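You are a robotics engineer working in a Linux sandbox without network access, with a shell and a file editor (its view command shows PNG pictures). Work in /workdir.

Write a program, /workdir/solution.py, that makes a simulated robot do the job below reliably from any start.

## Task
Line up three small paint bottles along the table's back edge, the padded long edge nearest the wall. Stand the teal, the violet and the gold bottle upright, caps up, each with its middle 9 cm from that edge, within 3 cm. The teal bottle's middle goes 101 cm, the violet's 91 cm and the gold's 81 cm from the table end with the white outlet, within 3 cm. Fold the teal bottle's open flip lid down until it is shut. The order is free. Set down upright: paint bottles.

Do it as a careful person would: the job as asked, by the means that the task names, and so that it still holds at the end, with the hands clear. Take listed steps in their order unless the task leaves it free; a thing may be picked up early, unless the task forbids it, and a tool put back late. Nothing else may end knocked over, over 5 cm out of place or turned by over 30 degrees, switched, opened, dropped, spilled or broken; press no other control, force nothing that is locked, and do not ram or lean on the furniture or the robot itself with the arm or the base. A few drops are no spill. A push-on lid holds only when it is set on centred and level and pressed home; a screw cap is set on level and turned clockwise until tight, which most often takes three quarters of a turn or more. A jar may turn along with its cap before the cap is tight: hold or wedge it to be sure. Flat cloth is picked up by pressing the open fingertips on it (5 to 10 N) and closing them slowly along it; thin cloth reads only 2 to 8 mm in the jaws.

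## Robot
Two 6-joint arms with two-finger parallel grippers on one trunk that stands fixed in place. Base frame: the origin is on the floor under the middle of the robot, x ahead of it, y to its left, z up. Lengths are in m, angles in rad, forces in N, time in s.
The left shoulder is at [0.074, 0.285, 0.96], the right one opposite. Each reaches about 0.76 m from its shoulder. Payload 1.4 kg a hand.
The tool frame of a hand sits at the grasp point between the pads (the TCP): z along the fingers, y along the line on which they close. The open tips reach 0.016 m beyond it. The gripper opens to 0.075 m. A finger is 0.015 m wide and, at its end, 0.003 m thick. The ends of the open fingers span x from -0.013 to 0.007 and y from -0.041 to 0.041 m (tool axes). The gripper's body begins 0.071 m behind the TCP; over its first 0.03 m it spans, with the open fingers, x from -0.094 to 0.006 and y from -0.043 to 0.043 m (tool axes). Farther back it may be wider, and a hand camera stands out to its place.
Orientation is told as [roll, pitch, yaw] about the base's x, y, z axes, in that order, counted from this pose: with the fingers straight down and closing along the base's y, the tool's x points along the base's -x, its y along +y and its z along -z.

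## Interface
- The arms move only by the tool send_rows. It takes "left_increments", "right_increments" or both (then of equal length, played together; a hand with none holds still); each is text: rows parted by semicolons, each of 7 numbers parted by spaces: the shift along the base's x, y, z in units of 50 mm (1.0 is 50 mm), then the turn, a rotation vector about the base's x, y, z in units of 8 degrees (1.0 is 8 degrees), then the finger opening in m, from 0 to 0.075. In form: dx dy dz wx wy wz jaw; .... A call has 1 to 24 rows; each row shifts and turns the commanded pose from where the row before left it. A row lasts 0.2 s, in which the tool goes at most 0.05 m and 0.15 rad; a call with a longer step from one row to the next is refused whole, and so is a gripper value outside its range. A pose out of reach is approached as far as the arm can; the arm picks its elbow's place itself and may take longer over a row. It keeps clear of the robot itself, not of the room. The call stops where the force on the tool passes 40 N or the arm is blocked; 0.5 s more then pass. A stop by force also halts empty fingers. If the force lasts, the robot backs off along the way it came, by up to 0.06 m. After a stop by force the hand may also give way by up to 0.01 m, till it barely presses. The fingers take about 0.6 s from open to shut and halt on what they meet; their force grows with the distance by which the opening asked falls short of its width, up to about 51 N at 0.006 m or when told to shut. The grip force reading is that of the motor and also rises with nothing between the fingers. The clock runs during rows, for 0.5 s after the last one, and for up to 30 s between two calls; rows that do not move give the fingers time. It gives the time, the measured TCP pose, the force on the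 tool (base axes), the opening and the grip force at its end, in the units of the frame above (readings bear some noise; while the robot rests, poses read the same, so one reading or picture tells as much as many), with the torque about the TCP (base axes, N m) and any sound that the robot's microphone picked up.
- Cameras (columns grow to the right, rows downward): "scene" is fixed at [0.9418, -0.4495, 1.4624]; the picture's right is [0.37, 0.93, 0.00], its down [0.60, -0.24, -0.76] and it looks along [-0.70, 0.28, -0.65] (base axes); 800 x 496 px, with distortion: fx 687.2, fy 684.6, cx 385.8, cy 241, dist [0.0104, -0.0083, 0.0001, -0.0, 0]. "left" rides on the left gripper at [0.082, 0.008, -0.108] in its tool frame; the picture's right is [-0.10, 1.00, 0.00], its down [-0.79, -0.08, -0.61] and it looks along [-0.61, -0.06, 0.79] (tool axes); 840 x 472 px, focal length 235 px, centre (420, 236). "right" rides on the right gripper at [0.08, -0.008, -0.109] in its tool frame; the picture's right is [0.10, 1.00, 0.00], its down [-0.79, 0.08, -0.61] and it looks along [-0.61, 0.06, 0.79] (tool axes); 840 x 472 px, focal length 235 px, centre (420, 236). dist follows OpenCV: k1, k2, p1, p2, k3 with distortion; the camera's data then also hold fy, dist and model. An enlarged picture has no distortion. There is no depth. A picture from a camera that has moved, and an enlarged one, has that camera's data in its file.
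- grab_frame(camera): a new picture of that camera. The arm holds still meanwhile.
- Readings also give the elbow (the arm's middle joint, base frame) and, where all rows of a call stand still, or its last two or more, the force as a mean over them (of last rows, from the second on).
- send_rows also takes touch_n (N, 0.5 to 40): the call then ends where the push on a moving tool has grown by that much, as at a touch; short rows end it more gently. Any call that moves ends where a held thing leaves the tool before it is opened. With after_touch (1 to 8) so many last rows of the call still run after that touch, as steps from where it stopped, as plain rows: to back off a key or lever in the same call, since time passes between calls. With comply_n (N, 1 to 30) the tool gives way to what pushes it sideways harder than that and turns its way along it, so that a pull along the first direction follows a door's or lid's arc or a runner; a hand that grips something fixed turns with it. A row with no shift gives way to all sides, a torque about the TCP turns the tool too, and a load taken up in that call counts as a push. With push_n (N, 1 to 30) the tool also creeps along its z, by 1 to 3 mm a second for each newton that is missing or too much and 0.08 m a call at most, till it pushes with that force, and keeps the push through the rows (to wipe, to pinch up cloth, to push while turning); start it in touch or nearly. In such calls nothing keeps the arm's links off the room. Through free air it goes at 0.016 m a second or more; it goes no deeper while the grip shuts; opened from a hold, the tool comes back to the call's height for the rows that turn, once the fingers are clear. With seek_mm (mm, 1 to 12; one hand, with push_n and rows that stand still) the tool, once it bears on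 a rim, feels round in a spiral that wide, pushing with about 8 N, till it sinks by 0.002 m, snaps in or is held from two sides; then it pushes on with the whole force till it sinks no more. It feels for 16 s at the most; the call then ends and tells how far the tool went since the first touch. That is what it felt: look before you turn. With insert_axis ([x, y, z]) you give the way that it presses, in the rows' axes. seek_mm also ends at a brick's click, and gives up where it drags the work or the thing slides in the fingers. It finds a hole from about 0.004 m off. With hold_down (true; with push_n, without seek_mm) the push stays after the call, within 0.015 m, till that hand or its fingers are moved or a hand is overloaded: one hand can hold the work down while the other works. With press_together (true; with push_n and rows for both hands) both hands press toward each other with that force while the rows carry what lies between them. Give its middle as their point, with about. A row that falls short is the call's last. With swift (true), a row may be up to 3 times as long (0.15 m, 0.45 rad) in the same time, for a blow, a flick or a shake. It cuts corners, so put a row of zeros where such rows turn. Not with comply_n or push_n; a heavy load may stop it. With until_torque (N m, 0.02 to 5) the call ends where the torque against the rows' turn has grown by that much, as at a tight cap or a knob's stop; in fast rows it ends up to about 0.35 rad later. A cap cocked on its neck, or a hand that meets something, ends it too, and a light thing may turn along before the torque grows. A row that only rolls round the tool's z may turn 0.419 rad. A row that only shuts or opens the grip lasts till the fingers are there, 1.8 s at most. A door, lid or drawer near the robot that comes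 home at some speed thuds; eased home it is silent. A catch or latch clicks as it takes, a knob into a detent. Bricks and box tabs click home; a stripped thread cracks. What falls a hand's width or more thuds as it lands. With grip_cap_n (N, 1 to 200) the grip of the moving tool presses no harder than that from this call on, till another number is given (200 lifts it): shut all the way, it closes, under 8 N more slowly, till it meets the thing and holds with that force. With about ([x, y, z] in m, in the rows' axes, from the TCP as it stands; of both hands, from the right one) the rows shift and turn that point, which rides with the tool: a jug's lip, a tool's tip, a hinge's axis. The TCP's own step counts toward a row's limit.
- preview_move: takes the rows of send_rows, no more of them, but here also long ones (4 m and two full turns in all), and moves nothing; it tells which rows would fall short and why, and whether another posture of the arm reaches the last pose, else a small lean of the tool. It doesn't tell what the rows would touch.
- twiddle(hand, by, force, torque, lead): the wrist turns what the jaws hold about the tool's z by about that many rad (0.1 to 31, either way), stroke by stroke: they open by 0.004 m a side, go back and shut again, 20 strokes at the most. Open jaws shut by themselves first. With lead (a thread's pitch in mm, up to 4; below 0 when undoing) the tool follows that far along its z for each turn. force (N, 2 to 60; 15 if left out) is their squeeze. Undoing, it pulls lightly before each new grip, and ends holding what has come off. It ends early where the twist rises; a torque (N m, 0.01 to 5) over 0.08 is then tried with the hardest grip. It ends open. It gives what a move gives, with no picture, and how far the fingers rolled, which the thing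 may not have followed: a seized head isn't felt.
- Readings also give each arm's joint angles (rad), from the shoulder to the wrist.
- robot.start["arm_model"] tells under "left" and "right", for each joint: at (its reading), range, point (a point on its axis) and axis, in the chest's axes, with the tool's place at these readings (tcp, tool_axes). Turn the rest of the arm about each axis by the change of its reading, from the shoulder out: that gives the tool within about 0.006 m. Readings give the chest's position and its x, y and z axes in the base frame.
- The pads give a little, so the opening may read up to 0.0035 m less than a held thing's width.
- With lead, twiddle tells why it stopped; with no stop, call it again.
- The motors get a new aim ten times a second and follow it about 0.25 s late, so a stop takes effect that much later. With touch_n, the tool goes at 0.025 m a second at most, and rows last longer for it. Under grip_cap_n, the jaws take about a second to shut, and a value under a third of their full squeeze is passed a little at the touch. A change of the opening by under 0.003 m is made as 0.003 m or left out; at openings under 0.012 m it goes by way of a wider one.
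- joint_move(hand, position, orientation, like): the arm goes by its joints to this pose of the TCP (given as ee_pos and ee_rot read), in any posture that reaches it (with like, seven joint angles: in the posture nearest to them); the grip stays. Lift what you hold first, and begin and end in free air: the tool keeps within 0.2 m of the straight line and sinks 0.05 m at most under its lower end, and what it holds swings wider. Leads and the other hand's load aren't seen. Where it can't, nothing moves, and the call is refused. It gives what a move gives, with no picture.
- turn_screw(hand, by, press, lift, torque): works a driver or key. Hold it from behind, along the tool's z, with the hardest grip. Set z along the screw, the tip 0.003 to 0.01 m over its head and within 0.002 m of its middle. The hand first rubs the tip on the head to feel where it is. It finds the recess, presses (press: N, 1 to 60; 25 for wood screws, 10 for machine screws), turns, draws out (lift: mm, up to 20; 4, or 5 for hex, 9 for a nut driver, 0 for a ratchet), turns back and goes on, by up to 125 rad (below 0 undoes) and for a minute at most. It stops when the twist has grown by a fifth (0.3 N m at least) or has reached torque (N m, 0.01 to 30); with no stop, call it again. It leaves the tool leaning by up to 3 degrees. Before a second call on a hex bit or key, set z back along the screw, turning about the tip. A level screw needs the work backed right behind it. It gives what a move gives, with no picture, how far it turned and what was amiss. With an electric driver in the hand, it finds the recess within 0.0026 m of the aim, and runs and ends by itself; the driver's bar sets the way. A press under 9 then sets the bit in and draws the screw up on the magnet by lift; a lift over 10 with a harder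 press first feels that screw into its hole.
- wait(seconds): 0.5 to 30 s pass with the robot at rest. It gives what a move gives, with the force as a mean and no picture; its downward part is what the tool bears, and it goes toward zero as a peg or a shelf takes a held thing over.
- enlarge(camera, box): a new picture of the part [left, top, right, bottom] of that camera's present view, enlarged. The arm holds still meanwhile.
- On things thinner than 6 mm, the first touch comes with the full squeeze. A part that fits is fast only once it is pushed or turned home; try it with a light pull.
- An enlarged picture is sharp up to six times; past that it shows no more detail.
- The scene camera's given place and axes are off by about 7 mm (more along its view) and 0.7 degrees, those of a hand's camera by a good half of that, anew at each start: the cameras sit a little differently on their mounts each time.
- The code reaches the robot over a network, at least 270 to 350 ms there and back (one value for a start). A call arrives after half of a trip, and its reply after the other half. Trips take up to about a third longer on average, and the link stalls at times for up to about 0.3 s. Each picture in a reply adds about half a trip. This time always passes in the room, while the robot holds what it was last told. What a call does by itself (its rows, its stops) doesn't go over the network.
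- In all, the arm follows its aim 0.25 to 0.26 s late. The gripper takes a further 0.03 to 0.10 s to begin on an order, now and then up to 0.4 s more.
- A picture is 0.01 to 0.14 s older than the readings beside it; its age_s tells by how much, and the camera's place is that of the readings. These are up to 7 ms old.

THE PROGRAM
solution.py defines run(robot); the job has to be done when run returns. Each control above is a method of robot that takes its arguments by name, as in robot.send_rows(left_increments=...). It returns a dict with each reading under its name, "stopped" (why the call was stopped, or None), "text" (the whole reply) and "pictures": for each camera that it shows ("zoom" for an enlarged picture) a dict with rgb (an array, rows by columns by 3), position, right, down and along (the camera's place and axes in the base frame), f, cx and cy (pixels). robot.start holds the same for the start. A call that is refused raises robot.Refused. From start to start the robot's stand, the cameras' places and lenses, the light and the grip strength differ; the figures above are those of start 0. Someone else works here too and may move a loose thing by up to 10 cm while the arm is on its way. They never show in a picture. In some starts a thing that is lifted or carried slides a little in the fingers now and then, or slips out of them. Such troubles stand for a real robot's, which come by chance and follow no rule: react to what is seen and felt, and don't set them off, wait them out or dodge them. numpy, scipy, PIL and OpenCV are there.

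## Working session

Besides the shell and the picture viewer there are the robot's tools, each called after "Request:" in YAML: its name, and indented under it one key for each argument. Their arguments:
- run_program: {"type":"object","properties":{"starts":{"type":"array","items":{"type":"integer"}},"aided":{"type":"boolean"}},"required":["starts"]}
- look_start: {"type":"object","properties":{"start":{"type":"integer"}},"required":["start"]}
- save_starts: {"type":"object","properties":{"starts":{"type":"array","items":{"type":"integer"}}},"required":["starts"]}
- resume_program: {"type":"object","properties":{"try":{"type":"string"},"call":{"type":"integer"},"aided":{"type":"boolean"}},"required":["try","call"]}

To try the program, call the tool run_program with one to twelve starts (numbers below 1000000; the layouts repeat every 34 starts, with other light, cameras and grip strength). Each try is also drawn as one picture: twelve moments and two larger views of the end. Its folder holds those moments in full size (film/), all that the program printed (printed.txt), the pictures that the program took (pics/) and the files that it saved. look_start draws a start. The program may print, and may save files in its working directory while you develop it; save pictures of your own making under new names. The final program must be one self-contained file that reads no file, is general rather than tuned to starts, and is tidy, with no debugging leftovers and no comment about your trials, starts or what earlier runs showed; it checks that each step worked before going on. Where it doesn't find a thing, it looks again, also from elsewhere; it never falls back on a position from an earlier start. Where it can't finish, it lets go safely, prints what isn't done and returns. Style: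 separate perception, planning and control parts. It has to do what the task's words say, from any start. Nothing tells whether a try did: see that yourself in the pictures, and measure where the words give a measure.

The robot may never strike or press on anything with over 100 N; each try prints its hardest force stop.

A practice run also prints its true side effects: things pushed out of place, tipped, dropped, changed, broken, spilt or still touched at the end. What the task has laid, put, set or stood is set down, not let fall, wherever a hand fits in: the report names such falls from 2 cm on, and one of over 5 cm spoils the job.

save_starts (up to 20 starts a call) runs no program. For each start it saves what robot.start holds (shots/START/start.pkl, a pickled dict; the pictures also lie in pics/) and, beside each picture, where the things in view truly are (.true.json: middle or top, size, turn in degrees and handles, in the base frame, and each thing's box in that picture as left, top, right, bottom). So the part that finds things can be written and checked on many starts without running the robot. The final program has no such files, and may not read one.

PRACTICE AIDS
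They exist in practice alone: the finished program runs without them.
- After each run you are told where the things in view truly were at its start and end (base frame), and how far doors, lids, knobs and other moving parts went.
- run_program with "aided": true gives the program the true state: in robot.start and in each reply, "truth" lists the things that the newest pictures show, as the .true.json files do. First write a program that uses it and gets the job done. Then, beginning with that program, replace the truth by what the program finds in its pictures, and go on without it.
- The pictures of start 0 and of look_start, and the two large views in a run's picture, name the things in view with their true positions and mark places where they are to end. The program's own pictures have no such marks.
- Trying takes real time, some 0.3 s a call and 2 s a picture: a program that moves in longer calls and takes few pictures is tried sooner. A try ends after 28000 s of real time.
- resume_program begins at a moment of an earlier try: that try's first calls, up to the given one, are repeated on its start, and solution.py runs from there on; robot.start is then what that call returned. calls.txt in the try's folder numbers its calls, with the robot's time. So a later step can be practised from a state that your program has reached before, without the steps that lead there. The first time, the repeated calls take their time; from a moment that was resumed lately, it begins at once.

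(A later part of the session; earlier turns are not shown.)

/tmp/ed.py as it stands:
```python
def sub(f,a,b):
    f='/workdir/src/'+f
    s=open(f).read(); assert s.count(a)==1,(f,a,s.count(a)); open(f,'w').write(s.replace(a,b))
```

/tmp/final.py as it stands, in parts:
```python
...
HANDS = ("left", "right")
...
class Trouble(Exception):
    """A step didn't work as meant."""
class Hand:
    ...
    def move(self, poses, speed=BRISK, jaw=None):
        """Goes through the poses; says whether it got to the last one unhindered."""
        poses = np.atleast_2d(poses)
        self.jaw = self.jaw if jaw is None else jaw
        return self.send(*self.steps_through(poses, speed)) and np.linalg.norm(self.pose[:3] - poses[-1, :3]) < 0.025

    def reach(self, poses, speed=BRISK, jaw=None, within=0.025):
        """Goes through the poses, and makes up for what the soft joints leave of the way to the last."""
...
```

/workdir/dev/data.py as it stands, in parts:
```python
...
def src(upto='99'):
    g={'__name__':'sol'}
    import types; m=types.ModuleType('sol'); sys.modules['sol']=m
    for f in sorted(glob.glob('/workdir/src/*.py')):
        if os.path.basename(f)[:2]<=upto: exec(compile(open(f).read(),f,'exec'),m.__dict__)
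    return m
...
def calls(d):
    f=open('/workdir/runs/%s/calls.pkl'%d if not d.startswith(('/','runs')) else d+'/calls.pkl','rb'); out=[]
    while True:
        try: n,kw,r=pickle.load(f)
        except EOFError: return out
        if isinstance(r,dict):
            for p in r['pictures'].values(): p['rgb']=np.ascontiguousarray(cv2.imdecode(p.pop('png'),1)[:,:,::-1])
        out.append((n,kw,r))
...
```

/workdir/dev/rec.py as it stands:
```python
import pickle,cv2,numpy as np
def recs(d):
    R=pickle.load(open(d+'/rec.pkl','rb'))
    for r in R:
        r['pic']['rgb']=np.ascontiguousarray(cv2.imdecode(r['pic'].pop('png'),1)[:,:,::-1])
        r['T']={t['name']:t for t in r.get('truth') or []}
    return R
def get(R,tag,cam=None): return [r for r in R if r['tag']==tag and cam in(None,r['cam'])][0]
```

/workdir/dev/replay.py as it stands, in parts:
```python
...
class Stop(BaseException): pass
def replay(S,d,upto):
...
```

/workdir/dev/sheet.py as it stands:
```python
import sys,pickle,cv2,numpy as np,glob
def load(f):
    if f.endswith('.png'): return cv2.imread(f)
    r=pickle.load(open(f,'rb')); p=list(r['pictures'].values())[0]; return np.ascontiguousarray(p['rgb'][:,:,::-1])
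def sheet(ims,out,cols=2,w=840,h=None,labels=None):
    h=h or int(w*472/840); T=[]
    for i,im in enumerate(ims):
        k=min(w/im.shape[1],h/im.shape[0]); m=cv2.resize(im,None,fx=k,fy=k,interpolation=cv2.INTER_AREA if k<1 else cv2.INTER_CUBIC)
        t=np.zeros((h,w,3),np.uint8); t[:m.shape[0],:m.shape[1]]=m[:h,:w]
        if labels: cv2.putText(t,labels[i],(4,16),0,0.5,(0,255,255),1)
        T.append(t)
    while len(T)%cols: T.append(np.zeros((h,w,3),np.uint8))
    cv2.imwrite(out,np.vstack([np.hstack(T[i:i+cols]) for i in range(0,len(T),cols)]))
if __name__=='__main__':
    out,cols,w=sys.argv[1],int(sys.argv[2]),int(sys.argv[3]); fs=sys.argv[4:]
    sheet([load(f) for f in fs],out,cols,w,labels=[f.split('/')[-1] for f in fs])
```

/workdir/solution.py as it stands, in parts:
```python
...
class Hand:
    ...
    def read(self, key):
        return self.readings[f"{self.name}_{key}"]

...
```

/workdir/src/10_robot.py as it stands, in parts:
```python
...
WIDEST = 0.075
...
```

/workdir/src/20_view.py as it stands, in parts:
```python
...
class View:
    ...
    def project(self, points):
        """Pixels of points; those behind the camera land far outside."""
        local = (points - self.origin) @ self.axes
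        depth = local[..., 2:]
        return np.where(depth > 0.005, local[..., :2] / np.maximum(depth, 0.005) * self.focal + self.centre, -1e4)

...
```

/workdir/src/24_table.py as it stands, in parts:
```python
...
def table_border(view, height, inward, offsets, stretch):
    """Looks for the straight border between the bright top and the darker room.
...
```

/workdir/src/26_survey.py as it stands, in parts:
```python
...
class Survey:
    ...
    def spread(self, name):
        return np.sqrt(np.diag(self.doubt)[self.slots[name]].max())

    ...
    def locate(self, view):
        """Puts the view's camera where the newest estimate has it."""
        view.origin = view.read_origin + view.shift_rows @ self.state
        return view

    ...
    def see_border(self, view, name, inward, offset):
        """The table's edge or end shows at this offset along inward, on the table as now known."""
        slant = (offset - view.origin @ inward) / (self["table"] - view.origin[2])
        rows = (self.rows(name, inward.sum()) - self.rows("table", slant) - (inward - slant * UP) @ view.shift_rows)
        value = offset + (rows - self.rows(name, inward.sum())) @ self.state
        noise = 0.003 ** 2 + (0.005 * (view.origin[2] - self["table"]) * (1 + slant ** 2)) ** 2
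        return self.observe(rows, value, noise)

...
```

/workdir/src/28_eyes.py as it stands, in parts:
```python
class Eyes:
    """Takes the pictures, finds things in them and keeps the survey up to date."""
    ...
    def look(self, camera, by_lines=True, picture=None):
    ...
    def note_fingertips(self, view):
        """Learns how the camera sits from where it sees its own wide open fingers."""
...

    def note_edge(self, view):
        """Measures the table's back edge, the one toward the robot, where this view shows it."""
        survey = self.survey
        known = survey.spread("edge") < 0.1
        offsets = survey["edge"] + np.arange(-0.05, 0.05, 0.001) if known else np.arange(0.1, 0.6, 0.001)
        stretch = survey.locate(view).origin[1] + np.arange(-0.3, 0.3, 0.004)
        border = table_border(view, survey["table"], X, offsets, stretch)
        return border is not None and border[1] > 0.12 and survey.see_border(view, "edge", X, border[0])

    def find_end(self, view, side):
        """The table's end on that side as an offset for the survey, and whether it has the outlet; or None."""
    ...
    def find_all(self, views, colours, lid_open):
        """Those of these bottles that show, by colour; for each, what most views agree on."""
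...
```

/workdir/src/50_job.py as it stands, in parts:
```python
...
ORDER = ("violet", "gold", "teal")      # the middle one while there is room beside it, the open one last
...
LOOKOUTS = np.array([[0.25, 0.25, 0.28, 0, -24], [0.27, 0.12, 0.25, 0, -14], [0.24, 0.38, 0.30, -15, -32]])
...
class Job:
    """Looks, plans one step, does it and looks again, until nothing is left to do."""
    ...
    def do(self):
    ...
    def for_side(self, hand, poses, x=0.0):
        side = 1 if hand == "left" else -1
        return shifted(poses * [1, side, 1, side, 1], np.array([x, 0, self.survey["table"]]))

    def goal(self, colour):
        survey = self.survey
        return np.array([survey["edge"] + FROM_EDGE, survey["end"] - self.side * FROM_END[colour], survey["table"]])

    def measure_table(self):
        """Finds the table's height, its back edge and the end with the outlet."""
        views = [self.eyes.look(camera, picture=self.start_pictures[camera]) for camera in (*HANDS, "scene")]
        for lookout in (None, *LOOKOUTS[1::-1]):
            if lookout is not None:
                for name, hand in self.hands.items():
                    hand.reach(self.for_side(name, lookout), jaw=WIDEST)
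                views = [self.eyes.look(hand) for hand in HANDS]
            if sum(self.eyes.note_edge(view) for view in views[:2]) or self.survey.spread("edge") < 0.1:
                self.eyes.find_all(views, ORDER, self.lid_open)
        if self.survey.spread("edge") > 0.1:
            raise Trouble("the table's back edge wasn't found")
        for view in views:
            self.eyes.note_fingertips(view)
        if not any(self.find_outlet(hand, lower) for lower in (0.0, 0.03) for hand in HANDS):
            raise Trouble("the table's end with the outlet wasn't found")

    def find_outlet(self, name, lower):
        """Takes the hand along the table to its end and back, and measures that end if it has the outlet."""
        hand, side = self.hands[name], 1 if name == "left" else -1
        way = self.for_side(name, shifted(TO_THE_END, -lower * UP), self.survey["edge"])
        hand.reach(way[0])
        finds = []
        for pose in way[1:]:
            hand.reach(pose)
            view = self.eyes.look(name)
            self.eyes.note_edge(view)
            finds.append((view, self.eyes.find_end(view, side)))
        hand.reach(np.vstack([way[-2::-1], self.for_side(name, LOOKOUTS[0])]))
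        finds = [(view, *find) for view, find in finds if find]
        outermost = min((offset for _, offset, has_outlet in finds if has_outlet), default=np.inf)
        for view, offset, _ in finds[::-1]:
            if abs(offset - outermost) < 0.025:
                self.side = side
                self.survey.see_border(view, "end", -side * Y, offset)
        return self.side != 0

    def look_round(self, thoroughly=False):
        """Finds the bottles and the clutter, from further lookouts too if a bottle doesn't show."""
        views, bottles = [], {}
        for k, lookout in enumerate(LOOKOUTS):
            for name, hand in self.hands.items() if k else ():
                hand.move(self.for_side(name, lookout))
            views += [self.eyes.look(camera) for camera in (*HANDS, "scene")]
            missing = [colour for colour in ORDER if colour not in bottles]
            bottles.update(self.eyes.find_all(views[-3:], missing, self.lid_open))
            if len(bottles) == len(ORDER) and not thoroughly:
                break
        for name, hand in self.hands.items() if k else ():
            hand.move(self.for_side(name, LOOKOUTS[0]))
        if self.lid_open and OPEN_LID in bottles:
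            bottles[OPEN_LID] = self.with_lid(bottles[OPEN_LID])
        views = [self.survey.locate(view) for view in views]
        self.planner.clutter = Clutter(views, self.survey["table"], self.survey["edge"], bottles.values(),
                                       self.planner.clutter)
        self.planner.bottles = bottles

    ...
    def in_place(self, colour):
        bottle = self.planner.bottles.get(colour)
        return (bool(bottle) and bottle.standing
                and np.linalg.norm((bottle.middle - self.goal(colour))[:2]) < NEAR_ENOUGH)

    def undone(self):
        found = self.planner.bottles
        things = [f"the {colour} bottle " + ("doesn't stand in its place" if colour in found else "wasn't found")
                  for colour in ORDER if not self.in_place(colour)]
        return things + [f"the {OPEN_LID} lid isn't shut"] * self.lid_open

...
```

```bash
cd /workdir && cut -c1-330 runs/027_start680020/log.txt; cat dev/replay.py; python - <<'E'
import pickle
f=open('/workdir/runs/027_start680020/calls.pkl','rb')
while True:
    try: n,kw,r=pickle.load(f)
    except EOFError: break
    if n in('start','send_rows'):
        print(n,[k for k in kw], r if isinstance(r,str) else (r.get('stopped'),r['left_ee_pos'],r['left_ee_rot'],r['left_joint angles']))
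        last=kw,r
print(last[0]); print(last[1]['text'][:900])
E
```

```text
#0-0 find_all() -> <violet m[ 0.555 -0.053  0.78 ] a[-1.   -0.08  0.  ] L0.43 err[-3.  4.  2.] tilt90> <gold m[0.551 0.154 0.78 ] a[-1.   -0.04  0.  ] L0.57 err[-4.  9.  2.] tilt90> <teal m[ 0.545 -0.156  0.78 ] a[-1.   -0.04  0.  ] L0.43 err[-2.  5.  1.] tilt89>  [2.5s]
#0-1 move(..[  0.27    0.12    1.014   0.    -14.   ]) -> True left at [  0.271   0.116   1.013  -0.156 -14.255] w0.0750 [0.0s]
#1-2 move(..[  0.27   -0.12    1.014   0.    -14.   ]) -> True right at [  0.268  -0.121   1.014   0.348 -13.812] w0.0750 [0.0s]
#4-4 find_all() -> <violet m[ 0.556 -0.053  0.78 ] a[-1.   -0.08  0.  ] L0.36 err[-2.  4.  2.] tilt90> <gold m[0.554 0.15  0.78 ] a[-1.   -0.04  0.  ] L0.53 err[-1.  5.  2.] tilt90> <teal m[ 0.545 -0.156  0.78 ] a[-1.   -0.02  0.  ] L0.38 err[-2.  5.  1.] tilt89>  [1.3s]
#4-5 move(..[  0.25    0.25    1.044   0.    -24.   ]) -> True left at [  0.25    0.254   1.046   0.443 -24.213] w0.0750 [0.0s]
#5-6 move(..[  0.25   -0.25    1.044   0.    -24.   ]) -> True right at [  0.251  -0.249   1.044  -0.584 -24.394] w0.0750 [0.0s]
#8-8 find_all() -> <violet m[ 0.557 -0.053  0.779] a[-1.   -0.08  0.  ] L0.34 err[-1.  4.  1.] tilt90> <gold m[0.554 0.15  0.779] a[-1.   -0.04  0.  ] L0.52 err[-1.  5.  1.] tilt90> <teal m[ 0.546 -0.156  0.779] a[-1.   -0.05  0.  ] L0.38 err[-1.  5.  0.] tilt89>  [1.2s]
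#8-9 move(..[  0.048   0.45    1.053  15.    -34.   ]) -> False left at [  0.144   0.358   1.047   8.335 -29.277] w0.0750 [0.0s]
#0-9 measure_table TROUBLE the left hand was stopped on its way
#0-9 do TROUBLE the left hand was stopped on its way
Stopping, since the left hand was stopped on its way.
Not done: the violet bottle wasn't found; the gold bottle wasn't found; the teal bottle wasn't found; the teal lid isn't shut.
import os; os.environ['OMP_NUM_THREADS']='1'
import sys; sys.path.insert(0,'/workdir/dev')
from data import *
class Stop(BaseException): pass
def replay(S,d,upto):
    C=calls('/workdir/runs/'+d)
    def dec(r):
        r=dict(r); r['pictures']={c:dict(p,rgb=p['rgb'] if 'rgb' in p else cv2.imdecode(p['png'],1)[:,:,::-1]) for c,p in r['pictures'].items()}; return r
    class R:
        start=dec(C[0][2]); n=0
        class Refused(Exception): pass
        def __getattr__(s,name):
            def call(**kw):
                s.n+=1
                if s.n>upto: raise Stop()
                assert C[s.n][0]==name,(s.n,name,C[s.n][0]); return dec(C[s.n][2])
            return call
    J=S.Job(R())
    try: J.do()
    except Stop: pass
    return J
start [] (None, [0.2674, 0.0487, 0.9508], [-0.009, 0.004, -0.003], [0.782, 0.319, 0.0, 1.569, 1.248, 1.562, 0.778])
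send_rows ['left_increments'] (None, [0.2736, 0.1142, 1.0132], [0.03, -0.269, -0.073], [0.733, 0.0, 0.0, 1.676, 1.269, 1.759, 0.646])
send_rows ['right_increments'] (None, [0.2735, 0.1143, 1.0131], [0.03, -0.269, -0.073], [0.733, 0.0, 0.0, 1.676, 1.269, 1.759, 0.646])
send_rows ['left_increments'] (None, [0.2507, 0.253, 1.0461], [0.066, -0.431, -0.072], [0.335, -0.456, 0.0, 1.918, 1.276, 1.744, 0.243])
send_rows ['right_increments'] (None, [0.2506, 0.2534, 1.0461], [0.066, -0.431, -0.072], [0.333, -0.456, 0.0, 1.918, 1.276, 1.744, 0.241])
send_rows ['left_increments'] (None, [0.1403, 0.3566, 1.0462], [0.068, -0.489, 0.063], [-0.798, -0.841, 0.0, 2.04, 1.522, 1.306, -0.66])
{'left_increments': '-0.41047 0.39565 0.01285 -0.00468 -0.10973 0.18285 0.07500;-0.41346 0.39547 0.01209 -0.00200 -0.10305 0.18340 0.07500;-0.41852 0.39439 0.01067 -0.00134 -0.09191 0.18348 0.07500;-0.42672 0.39018 0.00807 -0.00729 -0.07404 0.18082 0.07500;-0.43599 0.37763 0.00445 -0.02017 -0.05391 0.17060 0.07500;-0.43104 0.35894 0.00811 -0.03707 -0.02991 0.18651 0.07500;-0.41171 0.35707 0.01482 -0.05964 -0.04784 0.18142 0.07500;-0.40052 0.36857 0.01395 -0.04591 -0.09238 0.16814 0.07500;-0.39813 0.37831 0.01183 -0.01683 -0.11726 0.16417 0.07500;-0.39847 0.38395 0.01082 0.00623 -0.12526 0.16575 0.07500'}
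clock: 19.6
left_ee_pos: [0.1403, 0.3566, 1.0462]
left_ee_rot: [0.068, -0.489, 0.063]
left_force: [2.3, -3.2, -0.5]
left_torque: [0.05, -0.05, 0.08]
left_grip_width: 0.075
left_grasp_force: 0.1
left_joint angles: [-0.798, -0.841, 0.0, 2.04, 1.522, 1.306, -0.66]
left_elbow: [-0.0629, 0.174, 1.1359]
left hand out of reach, approached as far as the arm can: row 6 (row 6: joint 4 at its end (1 is at the shoulder); short by 0.02 m and 0.017 rad)
right_ee_pos: [0.2508, -0.2472, 1.0479]
right_ee_rot: [0.031, -0.456, -0.032]
right_force: [0.6, 1.8, 2.7]
right_torque: [-0.03, 0.01, -0.05]
right_grip_width: 0.075
right_grasp_force: 0.1
right_joint angles: [0.3, -0.485, 0.0, 1.932, 1.251, 1.684, 0.3]
right_elbow: [-0.038, -0.33, 1.1939]
left joints allow a turn about the tool's z of: [0.873, -0.175]
chest position: [-0.0, 0.0, 0.96]
chest axes: [[1.0, 0.0, 0.0], [0.0, 1.0, 0.0], [0.0, 0.0, 1.0]]
```

```bash
cd /workdir && cat dev/data.py | head -60; cat > /tmp/ed1.py <<'E'
import sys; sys.path.insert(0,'/workdir/dev')
from replay import *
S=src('50')
o=S.Eyes.note_edge; tb=S.table_border; V=[]
def t(view,*a):
    r=tb(view,*a); print('  border',view.hand,view.origin.round(3),r); V.append((view,r,a[0])); return r
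S.table_border=t
def n(self,view):
    r=o(self,view); print('note',r,self.survey['edge']); return r
S.Eyes.note_edge=n
replay(S,'027_start680020',8)
ims=[]
for view,r,h in V[:2]:
    im=view.rgb[:,:,::-1].copy()
    for x,col in (((r[0],(0,0,255)),) if r else ())+((0.31,(0,255,0)),):
        for y in np.arange(-.3,.3,.02):
            cv2.circle(im,tuple(np.int32(view.project(np.array([x,view.origin[1]+y,h])))),2,col,-1)
    ims.append(im)
cv2.imwrite('/workdir/my/edge_680020.png',np.vstack(ims))
E
python /tmp/ed1.py
```

```text
"""dev: cached views with truth"""
import sys,os,pickle,json,glob,numpy as np,cv2
sys.path.insert(0,'/workdir/dev')
from rec import recs
from sheet import sheet
np.set_printoptions(precision=3,suppress=True,linewidth=200)
def src(upto='99'):
    g={'__name__':'sol'}
    import types; m=types.ModuleType('sol'); sys.modules['sol']=m
    for f in sorted(glob.glob('/workdir/src/*.py')):
        if os.path.basename(f)[:2]<=upto: exec(compile(open(f).read(),f,'exec'),m.__dict__)
    return m
def truth_axis(T,n):
    if n+' paint bottle' not in T: return None
    t=T[n+' paint bottle']; c=np.array(t['centre'])
    if n+' bottle cap' not in T: return None
    d=np.array(T[n+' bottle cap']['centre'])-c
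    if not 0.04<np.linalg.norm(d)<0.047: return None
    if t['tilt']>=88 and abs(c[2]-0.7785)<0.002:
        y=np.radians(t['yaw']+90); e=np.array([np.cos(y),np.sin(y),0])
        if e@d>0.043: d=e
    if t['tilt']==0: d=np.array([0,0,1.])
    return c,d/np.linalg.norm(d)
def old():
    out=[]
    for s in (0,2,4,5,6,7):
        T={}
        for r in recs('/workdir/runs/008_start%d'%s):
            T={**T,**r['T']}; out.append(dict(start=s,tag=r['tag'],cam=r['cam'],pic=r['pic'],st=r['st'],T=r['T'],TT=T))
    return out
def shots():
    out=[]
    for s in range(34):
        st=pickle.load(open('/workdir/shots/%d/start.pkl'%s,'rb')); TT={}; o=[]
        for c in ('scene','left','right'):
            T=json.load(open('/workdir/shots/%d/pics/000_%s.true.json'%(s,c))); T=T if isinstance(T,list) else T['things']
            T={t['name']:t for t in T}; TT.update(T); o.append(dict(start=s,tag='start',cam=c,pic=st['pictures'][c],st=st,T=T,TT=TT))
        out+=o
    return out
def draw_bottle(S,v,im,c,ax,k=1,o=(0,0),col=(0,0,255),top=0.103):
    e1=S.unit(np.cross(ax,[0.3,0.2,0.9])); e2=np.cross(ax,e1); t=np.linspace(0,2*np.pi,40)
    for h,r in((0.0,.0155),(S.LABEL_SPAN[0],.0165),(S.LABEL_SPAN[1],.0165),(S.SHOULDER,.0165),(.084,.013),(top,.013)):
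        P=c+ax*(h-.048)+r*(np.cos(t)[:,None]*e1+np.sin(t)[:,None]*e2)
        vis=(((v.origin-P)*(P-c-ax*(h-.048))).sum(1)>0)|(h==top and (v.origin-c)@ax>top-.048)
        uv=(v.project(P)+.5-o)*k-.5
        for i in range(39):
            if vis[i]: cv2.line(im,tuple(np.int32(uv[i]*16)),tuple(np.int32(uv[i+1]*16)),col,1,cv2.LINE_AA,4)
def crop(S,v,im,c,ax,size=300,pad=1.3,**kw):
    uv=v.project(np.array([c-.05*ax,c+.058*ax])); m=uv.mean(0); r=max(np.abs(uv-m).max(),0.03*v.focal[0]/np.linalg.norm(c-v.origin))*pad+4
    k=size/(2*r); o=m+.5-r
    out=cv2.warpAffine(im,np.array([[k,0,(.5-o[0])*k-.5],[0,k,(.5-o[1])*k-.5]]),(size,size),flags=cv2.INTER_LINEAR)
    draw_bottle(S,v,out,c,ax,k,o,**kw); return out
def calls(d):
    f=open('/workdir/runs/%s/calls.pkl'%d if not d.startswith(('/','runs')) else d+'/calls.pkl','rb'); out=[]
    while True:
        try: n,kw,r=pickle.load(f)
        except EOFError: return out
        if isinstance(r,dict):
            for p in r['pictures'].values(): p['rgb']=np.ascontiguousarray(cv2.imdecode(p.pop('png'),1)[:,:,::-1])
        out.append((n,kw,r))
  border left [0.186 0.055 1.062] (np.float64(0.15550793498582516), np.float64(0.20639012471748996))
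note True 0.15549830882965704
  border right [ 0.223 -0.56   1.066] None
note False 0.15549830882965704
  border left [0.167 0.126 1.1  ] None
note False 0.15816629132204077
  border right [ 0.163 -0.128  1.1  ] None
note False 0.15816629132204077
  border left [0.133 0.261 1.114] None
note False 0.15814176686476097
  border right [ 0.13  -0.254  1.11 ] None
note False 0.15814176686476097
```

View /workdir/my/edge_680020.png

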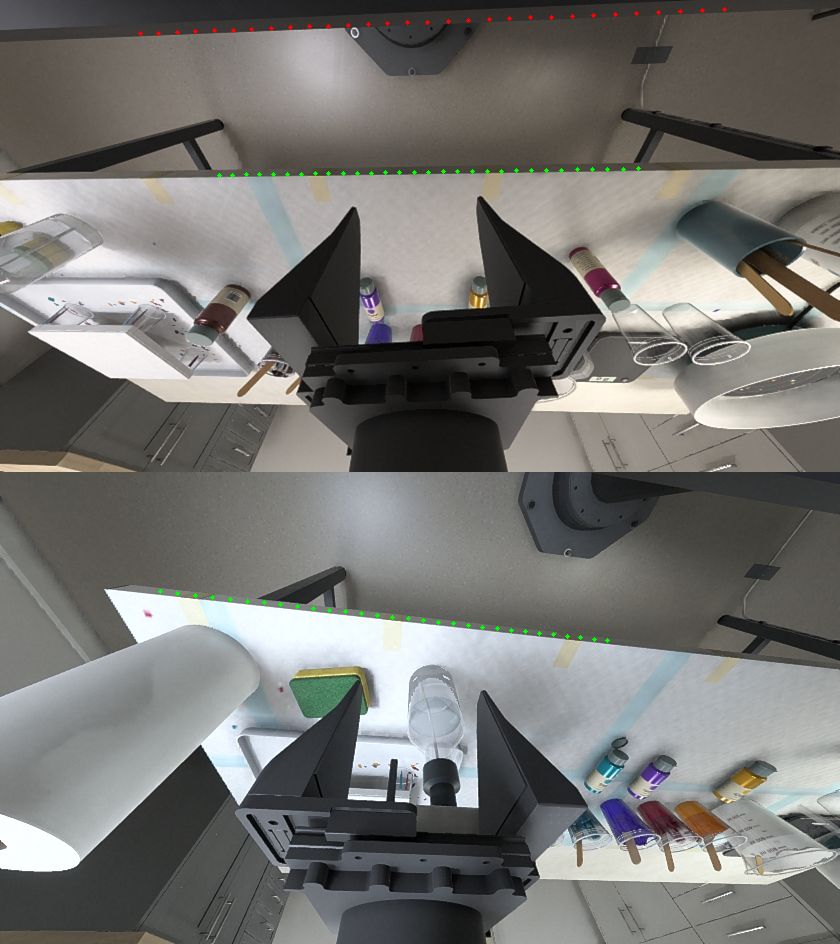

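```bash
cd /workdir && cat > /tmp/e3.py <<'E'
import sys; sys.path.insert(0,'/tmp')
from ed import sub
sub('28_eyes.py','''    def note_edge(self, view):
        """Measures the table's back edge, the one toward the robot, where this view shows it."""
        survey = self.survey
        known = survey.spread("edge") < 0.1
        offsets = survey["edge"] + np.arange(-0.05, 0.05, 0.001) if known else np.arange(0.1, 0.6, 0.001)
        stretch = survey.locate(view).origin[1] + np.arange(-0.3, 0.3, 0.004)
        border = table_border(view, survey["table"], X, offsets, stretch)
        return border is not None and border[1] > 0.12 and survey.see_border(view, "edge", X, border[0])
''','''    def edge_near(self, view, x):
        """Where near x, and over what length, this view shows a border like the table's back edge; or None."""
        stretch = self.survey.locate(view).origin[1] + np.arange(-0.3, 0.3, 0.004)
        border = table_border(view, self.survey["table"], X, x + np.arange(-0.05, 0.05, 0.001), stretch)
        return border if border and border[1] > 0.12 else None

    def note_edge(self, view, x):
        """Measures the table's back edge, the one toward the robot, if this view shows it near x."""
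        border = self.edge_near(view, x)
        if border:
            self.survey.see_border(view, "edge", X, border[0])

    def find_edge(self, views):
        """Takes the border that most of the hands' views agree on for the back edge; says whether enough do."""
        views = [view for view in views if view.hand]
        candidates = [list(filter(None, (self.edge_near(view, x) for view in views))) for x in np.arange(0.15, 0.56, 0.02)]
        borders = max(candidates, key=lambda borders: sum(length for _, length in borders))
        if len(borders) < 3:
            return False
        for view in views:
            self.note_edge(view, np.median([x for x, _ in borders]))
        return True
'''.replace('''        candidates = [list(filter(None, (self.edge_near(view, x) for view in views))) for x in np.arange(0.15, 0.56, 0.02)]
''','''        candidates = [list(filter(None, (self.edge_near(view, x) for view in views)))
                      for x in np.arange(0.15, 0.56, 0.02)]
'''))
sub('50_job.py','''        views = [self.eyes.look(camera, picture=self.start_pictures[camera]) for camera in (*HANDS, "scene")]
        for lookout in (None, *LOOKOUTS[1::-1]):
            if lookout is not None:
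                for name, hand in self.hands.items():
                    hand.reach(self.for_side(name, lookout), jaw=WIDEST)
                views = [self.eyes.look(hand) for hand in HANDS]
            if sum(self.eyes.note_edge(view) for view in views[:2]) or self.survey.spread("edge") < 0.1:
                self.eyes.find_all(views, ORDER, self.lid_open)
        if self.survey.spread("edge") > 0.1:
            raise Trouble("the table's back edge wasn't found")
        for view in views:
            self.eyes.note_fingertips(view)
''','''        rounds = [[self.eyes.look(camera, picture=self.start_pictures[camera]) for camera in (*HANDS, "scene")]]
        for detour in LOOKOUTS[1:]:
            for lookout in (detour, LOOKOUTS[0]):
                self.go_to(lookout, WIDEST)
                rounds.append([self.eyes.look(hand) for hand in HANDS])
            if self.eyes.find_edge(itertools.chain(*rounds)):
                break
        else:
            raise Trouble("the table's back edge wasn't found")
        for views in rounds:
            self.eyes.find_all(views, ORDER, self.lid_open)
        for view in rounds[-1]:
            self.eyes.note_fingertips(view)
''')
sub('50_job.py','''    def goal(self, colour):
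''','''    def go_to(self, lookout, jaw=None):
        for name, hand in self.hands.items():
            hand.move(self.for_side(name, lookout), jaw=jaw)

    def goal(self, colour):
''')
sub('50_job.py','''        """Takes the hand along the table to its end and back, and measures that end if it has the outlet."""
''','''        """Takes the hand toward the table's end, as far as it gets, and back; measures that end if it has the outlet."""
'''.replace("Takes the hand toward the table's end, as far as it gets, and back; measures that end if it has the outlet.","Takes the hand toward the table's end, as far as it gets, and back; measures an end with the outlet."))
sub('50_job.py','''        hand.reach(way[0])
        finds = []
        for pose in way[1:]:
            hand.reach(pose)
            view = self.eyes.look(name)
            self.eyes.note_edge(view)
            finds.append((view, self.eyes.find_end(view, side)))
        hand.reach(np.vstack([way[-2::-1], self.for_side(name, LOOKOUTS[0])]))
''','''        finds = []
        for k, pose in enumerate(way):
            arrived = hand.move(pose)
            if k:
                view = self.eyes.look(name)
                self.eyes.note_edge(view, self.survey["edge"])
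                finds.append((view, self.eyes.find_end(view, side)))
            if not arrived:
                break
        hand.reach(np.vstack([way[:k][::-1], self.for_side(name, LOOKOUTS[0])]))
''')
sub('50_job.py','''            for name, hand in self.hands.items() if k else ():
                hand.move(self.for_side(name, lookout))
            views +=''','''            if k:
                self.go_to(lookout)
            views +=''')
sub('50_job.py','''        for name, hand in self.hands.items() if k else ():
            hand.move(self.for_side(name, LOOKOUTS[0]))
''','''        if k:
            self.go_to(LOOKOUTS[0])
''')
E
python /tmp/e3.py; awk 'length>120{print FILENAME":"FNR": "length}' src/*.py
cat > /tmp/ed2.py <<'E'
import sys; sys.path.insert(0,'/workdir/dev')
from replay import *
S=src('50')
fe=S.Eyes.find_edge; log=[]
def f(self,views):
    views=[v for v in views]; hv=[v for v in views if v.hand]
    sup={x:[b for b in (self.edge_near(v,x) for v in hv) if b] for x in np.arange(.15,.56,.02)}
    best=max(sup,key=lambda x:sum(l for _,l in sup[x])); m=np.median([x for x,_ in sup[best]])
    rival=max([sum(l for _,l in b) for x,b in sup.items() if abs(x-m)>.06])
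    log.append('n%d len %.2f rival %.2f spread %.0fmm'%(len(sup[best]),sum(l for _,l in sup[best]),rival,1e3*np.ptp([x for x,_ in sup[best]])))
    return fe(self,views)
S.Eyes.find_edge=f
def lr(self,thoroughly=False): raise Stop()
S.Job.look_round=lr
def one(d):
    log.clear(); C=calls('/workdir/runs/'+d)
    T=[t for t in C[0][2].get('truth') or [] if 'padded' in t['name']]
    try: J=replay(S,d,len(C)-1)
    except Exception as e: return '%s %s %r'%(d,log,e)
    return '%s %s table %.4f edge %.4f violet goal %s'%(d,log,J.survey['table'],J.survey['edge'],J.goal('violet')[:2])
from multiprocessing import Pool
ds=sorted(os.path.basename(os.path.dirname(p)) for p in glob.glob('/workdir/runs/02[0-7]_*/calls.pkl'))
with Pool(2) as Q:
    for l in Q.imap(one,ds): print(l,flush=True)
E
python /tmp/ed2.py
```

```text
020_start10 ['n6 len 3.60 rival 0.19 spread 6mm'] table 0.7617 edge 0.3099 violet goal [0.4   0.002]
020_start11 ['n6 len 3.17 rival 0.00 spread 10mm'] table 0.7602 edge 0.2633 violet goal [ 0.353 -0.002]
020_start13 ['n6 len 3.58 rival 0.23 spread 12mm'] table 0.7603 edge 0.3092 violet goal [0.399 0.002]
020_start14 ['n6 len 3.19 rival 0.21 spread 9mm'] table 0.7619 edge 0.2607 violet goal [0.351 0.003]
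020_start15 ['n6 len 3.11 rival 0.18 spread 19mm'] table 0.7609 edge 0.2608 violet goal [ 0.351 -0.045]
020_start16 ['n6 len 3.60 rival 0.17 spread 10mm'] table 0.7617 edge 0.3094 violet goal [ 0.399 -0.   ]
021_start101 ['n6 len 3.16 rival 0.16 spread 10mm'] table 0.7606 edge 0.2620 violet goal [0.352 0.   ]
021_start1234 ['n6 len 3.32 rival 0.20 spread 11mm'] table 0.7600 edge 0.3116 violet goal [0.402 0.002]
021_start20202 ['n6 len 3.15 rival 0.13 spread 7mm'] table 0.7619 edge 0.2611 violet goal [ 0.351 -0.049]
021_start314159 ['n6 len 2.93 rival 0.00 spread 10mm'] table 0.7639 edge 0.2598 violet goal [ 0.35  -0.001]
021_start40 ['n6 len 3.08 rival 0.13 spread 8mm'] table 0.7627 edge 0.2612 violet goal [ 0.351 -0.046]
021_start5555 ['n6 len 3.60 rival 0.00 spread 6mm'] table 0.7593 edge 0.3096 violet goal [0.4   0.001]
021_start77777 ['n6 len 2.69 rival 0.00 spread 12mm'] table 0.7607 edge 0.2618 violet goal [0.352 0.004]
021_start999001 ['n6 len 3.51 rival 0.00 spread 7mm'] table 0.7592 edge 0.3104 violet goal [0.4   0.003]
022_start17 ['n6 len 3.19 rival 0.14 spread 14mm'] table 0.7620 edge 0.2633 violet goal [ 0.353 -0.003]
022_start18 ['n6 len 3.26 rival 0.00 spread 14mm'] table 0.7598 edge 0.3162 violet goal [0.406 0.002]
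022_start19 ['n6 len 2.97 rival 0.00 spread 6mm'] table 0.7614 edge 0.2596 violet goal [0.35  0.002]
022_start20 ['n6 len 3.59 rival 0.00 spread 14mm'] table 0.7616 edge 0.3122 violet goal [0.402 0.003]
024_start17 ['n6 len 3.22 rival 0.14 spread 14mm'] table 0.7617 edge 0.2635 violet goal [ 0.354 -0.002]
024_start21 ['n6 len 2.73 rival 0.00 spread 10mm'] table 0.7654 edge 0.2593 violet goal [ 0.349 -0.003]
024_start22 ['n6 len 3.60 rival 0.16 spread 5mm'] table 0.7629 edge 0.3110 violet goal [ 0.401 -0.002]
027_start680020 ['n6 len 3.41 rival 0.21 spread 14mm'] table 0.7627 edge 0.3090 violet goal [0.399 0.   ]
```

```bash
cd /workdir && python - <<'E'
import sys; sys.path.insert(0,'/tmp')
from ed import sub
sub('50_job.py','''        found = self.planner.bottles
        things = [f"the {colour} bottle " + ("doesn't stand in its place" if colour in found else "wasn't found")
                  for colour in ORDER if not self.in_place(colour)]
''','''        things = [f"the {colour} bottle isn't seen standing in its place"
                  for colour in ORDER if not self.in_place(colour)]
''')
E
grep -h find_end runs/0{19,20,21,22,24}_*/log.txt | sed -E 's/.*-> //; s/ +\[[0-9.]+s\]//' | paste - - - | cut -c1-150; sed -n '/def find_outlet/,/return self.side/p' src/50_job.py
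```

```text
[-0.9133 True]	[-0.9119 True]	[-0.9133 True]
[-0.9130 True]	[-0.9120 True]	[-0.9115 True]
[-0.9083 True]	[-0.9077 True]	[-0.9108 True]
[-0.8580 True]	[-0.8582 True]	[-0.8588 True]
[-0.9091 True]	[-0.9079 True]	[-0.9089 True]
[-0.8611 True]	[-0.8607 True]	[-0.8609 True]
[-0.9123 True]	[-0.9122 True]	[-0.9127 True]
[-0.9087 True]	[-0.9080 True]	[-0.9085 True]
[-0.9101 True]	[-0.9107 True]	[-0.9116 True]
[-0.9138 True]	[-0.9116 True]	[-0.9142 True]
[-0.8651 True]	[-0.8649 True]	[-0.8653 True]
[-0.9101 True]	[-0.9088 True]	[-0.9102 True]
[-0.9119 True]	[-0.9092 True]	[-0.9101 True]
[-0.9108 True]	[-0.9100 True]	[-0.9126 True]
[-0.8601 True]	[-0.8605 True]	[-0.8614 True]
[-0.9086 True]	[-0.9108 True]	[-0.9087 True]
[-0.8628 True]	[-0.8624 True]	[-0.8626 True]
[-0.9109 True]	[-0.9095 True]	[-0.9114 True]
[-0.9148 True]	[-0.9127 True]	[-0.9143 True]
[-0.9144 True]	[-0.9130 True]	[-0.9138 True]
[-0.9071 True]	[-0.9075 True]	[-0.9073 True]
[-0.9130 True]	[-0.9111 True]	[-0.9127 True]
[-0.9139 True]	[-0.9107 True]	[-0.9133 True]
[-0.9128 True]	[-0.9119 True]	[-0.9149 True]
[-0.9085 True]	[-0.9080 True]	[-0.9087 True]
[-0.9067 True]	[-0.9078 True]	[-0.9067 True]
[-0.9082 True]	[-0.9097 True]	[-0.9075 True]
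    def find_outlet(self, name, lower):
        """Takes the hand toward the table's end, as far as it gets, and back; measures an end with the outlet."""
        hand, side = self.hands[name], 1 if name == "left" else -1
        way = self.for_side(name, shifted(TO_THE_END, -lower * UP), self.survey["edge"])
        finds = []
        for k, pose in enumerate(way):
            arrived = hand.move(pose)
            if k:
                view = self.eyes.look(name)
                self.eyes.note_edge(view, self.survey["edge"])
                finds.append((view, self.eyes.find_end(view, side)))
            if not arrived:
                break
        hand.reach(np.vstack([way[:k][::-1], self.for_side(name, LOOKOUTS[0])]))
        finds = [(view, *find) for view, find in finds if find]
        outermost = min((offset for _, offset, has_outlet in finds if has_outlet), default=np.inf)
        for view, offset, _ in finds[::-1]:
            if abs(offset - outermost) < 0.025:
                self.side = side
                self.survey.see_border(view, "end", -side * Y, offset)
        return self.side != 0
```

```bash
cd /workdir && python - <<'E'
import sys; sys.path.insert(0,'/tmp')
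from ed import sub
sub('50_job.py','''        outermost = min((offset for _, offset, has_outlet in finds if has_outlet), default=np.inf)
        for view, offset, _ in finds[::-1]:
            if abs(offset - outermost) < 0.025:
''','''        agreed = np.median([offset for _, offset, has_outlet in finds if has_outlet] or [np.inf])
        for view, offset, _ in finds[::-1]:
            if abs(offset - agreed) < 0.025:
''')
E
python /tmp/ed2.py | sed -E 's/\[.n6.*mm.\]//' | awk '{print $1,$5,$(NF-1),$NF}' | paste - - - | column -t | cut -c1-170
cat src/*.py > solution.py; python -c "import ast;ast.parse(open('solution.py').read())"; awk 'length>120' solution.py | wc -l; md5sum solution.py
python -c "print([s%34 for s in (4321,65432,90125,246810,555555,802701,31337,717171,424242,960012)])"
```

```text
0
953bc9259987a5f3297809bbde2028aa  solution.py
[3, 16, 25, 4, 29, 29, 23, 9, 24, 22]bash: column: command not found
```

Request:
run_program:
  starts: [680020]
  aided: false

```text
start 680020: the program ran to its end; ended at 278 s after 138 calls; force stops 0; side effects: none; picture: runs/028_start680020/film.png
truly, at the start (base frame, m): teal paint bottle middle [0.547, -0.161, 0.779], turned 92.0 degrees; padded table back top [0.385, 0.0, 0.762], turned 90.0 degrees; teal bottle lid middle [0.482, -0.163, 0.765], turned to 87.5 degrees (shut 0.0, open 150.0); violet paint bottle middle [0.558, -0.057, 0.778], turned 94.0 degrees; gold paint bottle middle [0.555, 0.145, 0.778], turned 92.0 degrees; spray trigger middle [0.395, -0.564, 0.938], turned to -0.0 degrees (shut 0.0, open 20.0); water spray bottle middle [0.395, -0.533, 0.874], turned 90.0 degrees; sponge middle [0.415, -0.66, 0.778]; kitchen roll middle [0.395, -0.82, 0.877], turned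 90.0 degrees; gold bottle lid middle [0.501, 0.143, 0.778], turned to 0.0 degrees (shut 0.0, open 150.0); gold bottle cap middle [0.511, 0.143, 0.778], turned 92.0 degrees; violet bottle lid middle [0.505, -0.061, 0.778], turned to 0.0 degrees (shut 0.0, open 150.0); violet bottle cap middle [0.515, -0.06, 0.778], turned 94.0 degrees; berry bottle lid middle [0.45, 0.3, 0.863], turned to -0.0 degrees (shut 0.0, open 150.0); berry bottle cap middle [0.45, 0.3, 0.853], turned 90.0 degrees; copper jar cap middle [0.55, -0.33, 0.856], turned 90.0 degrees
truly, at the end (base frame, m): teal paint bottle middle [0.402, -0.093, 0.81], turned 5.0 degrees; padded table back top [0.385, 0.0, 0.762], turned 90.0 degrees; teal bottle lid middle [0.402, -0.094, 0.863], turned to -0.0 degrees (shut 0.0, open 150.0); violet paint bottle middle [0.402, 0.001, 0.81], turned 18.0 degrees; gold paint bottle middle [0.402, 0.099, 0.81], turned -175.0 degrees; berry bottle lid middle [0.45, 0.3, 0.863], turned to -0.0 degrees (shut 0.0, open 150.0); gold bottle lid middle [0.402, 0.099, 0.863], turned to -0.0 degrees (shut 0.0, open 150.0); berry bottle cap middle [0.45, 0.3, 0.853], turned 90.0 degrees; gold bottle cap middle [0.402, 0.099, 0.853], turned -175.0 degrees; teal bottle cap middle [0.402, -0.093, 0.853], turned 5.0 degrees; clean stir stick middle [0.393, 0.427, 0.839], turned 21.0 degrees; clean stir stick middle [0.361, 0.454, 0.839], turned -99.0 degrees; berry paint bottle middle [0.45, 0.3, 0.81], turned 90.0 degrees; clean stir stick middle [0.401, 0.469, 0.839], turned 138.0 degrees; violet bottle lid middle [0.402, 0.0, 0.863], turned to -0.0 degrees (shut 0.0, open 150.0); violet bottle cap middle [0.402, 0.001, 0.853], turned 18.0 degrees
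truly, parts that move: teal bottle lid turns from 0 (shut) to 150 (open) degrees: 87.5 at the start, -0 to 87.5 on the way, -0 at the end; spray trigger turns from 0 (shut) to 20 (open) degrees: -0 at the start, -0 to -0 on the way, -0 at the end; gold bottle lid turns from 0 (shut) to 150 (open) degrees: 0 at the start, 0 to 0 on the way, -0 at the end; violet bottle lid turns from 0 (shut) to 150 (open) degrees: 0 at the start, 0 to 0 on the way, -0 at the end; berry bottle lid turns from 0 (shut) to 150 (open) degrees: -0 at the start, -0 to -0 on the way, -0 at the end; medium pump slides from 0 (shut) to 18 (open) mm: -0 at the start, -0 to -0 on the way, -0 at the end
Done: the bottles stand in line, and the lid is shut.
```

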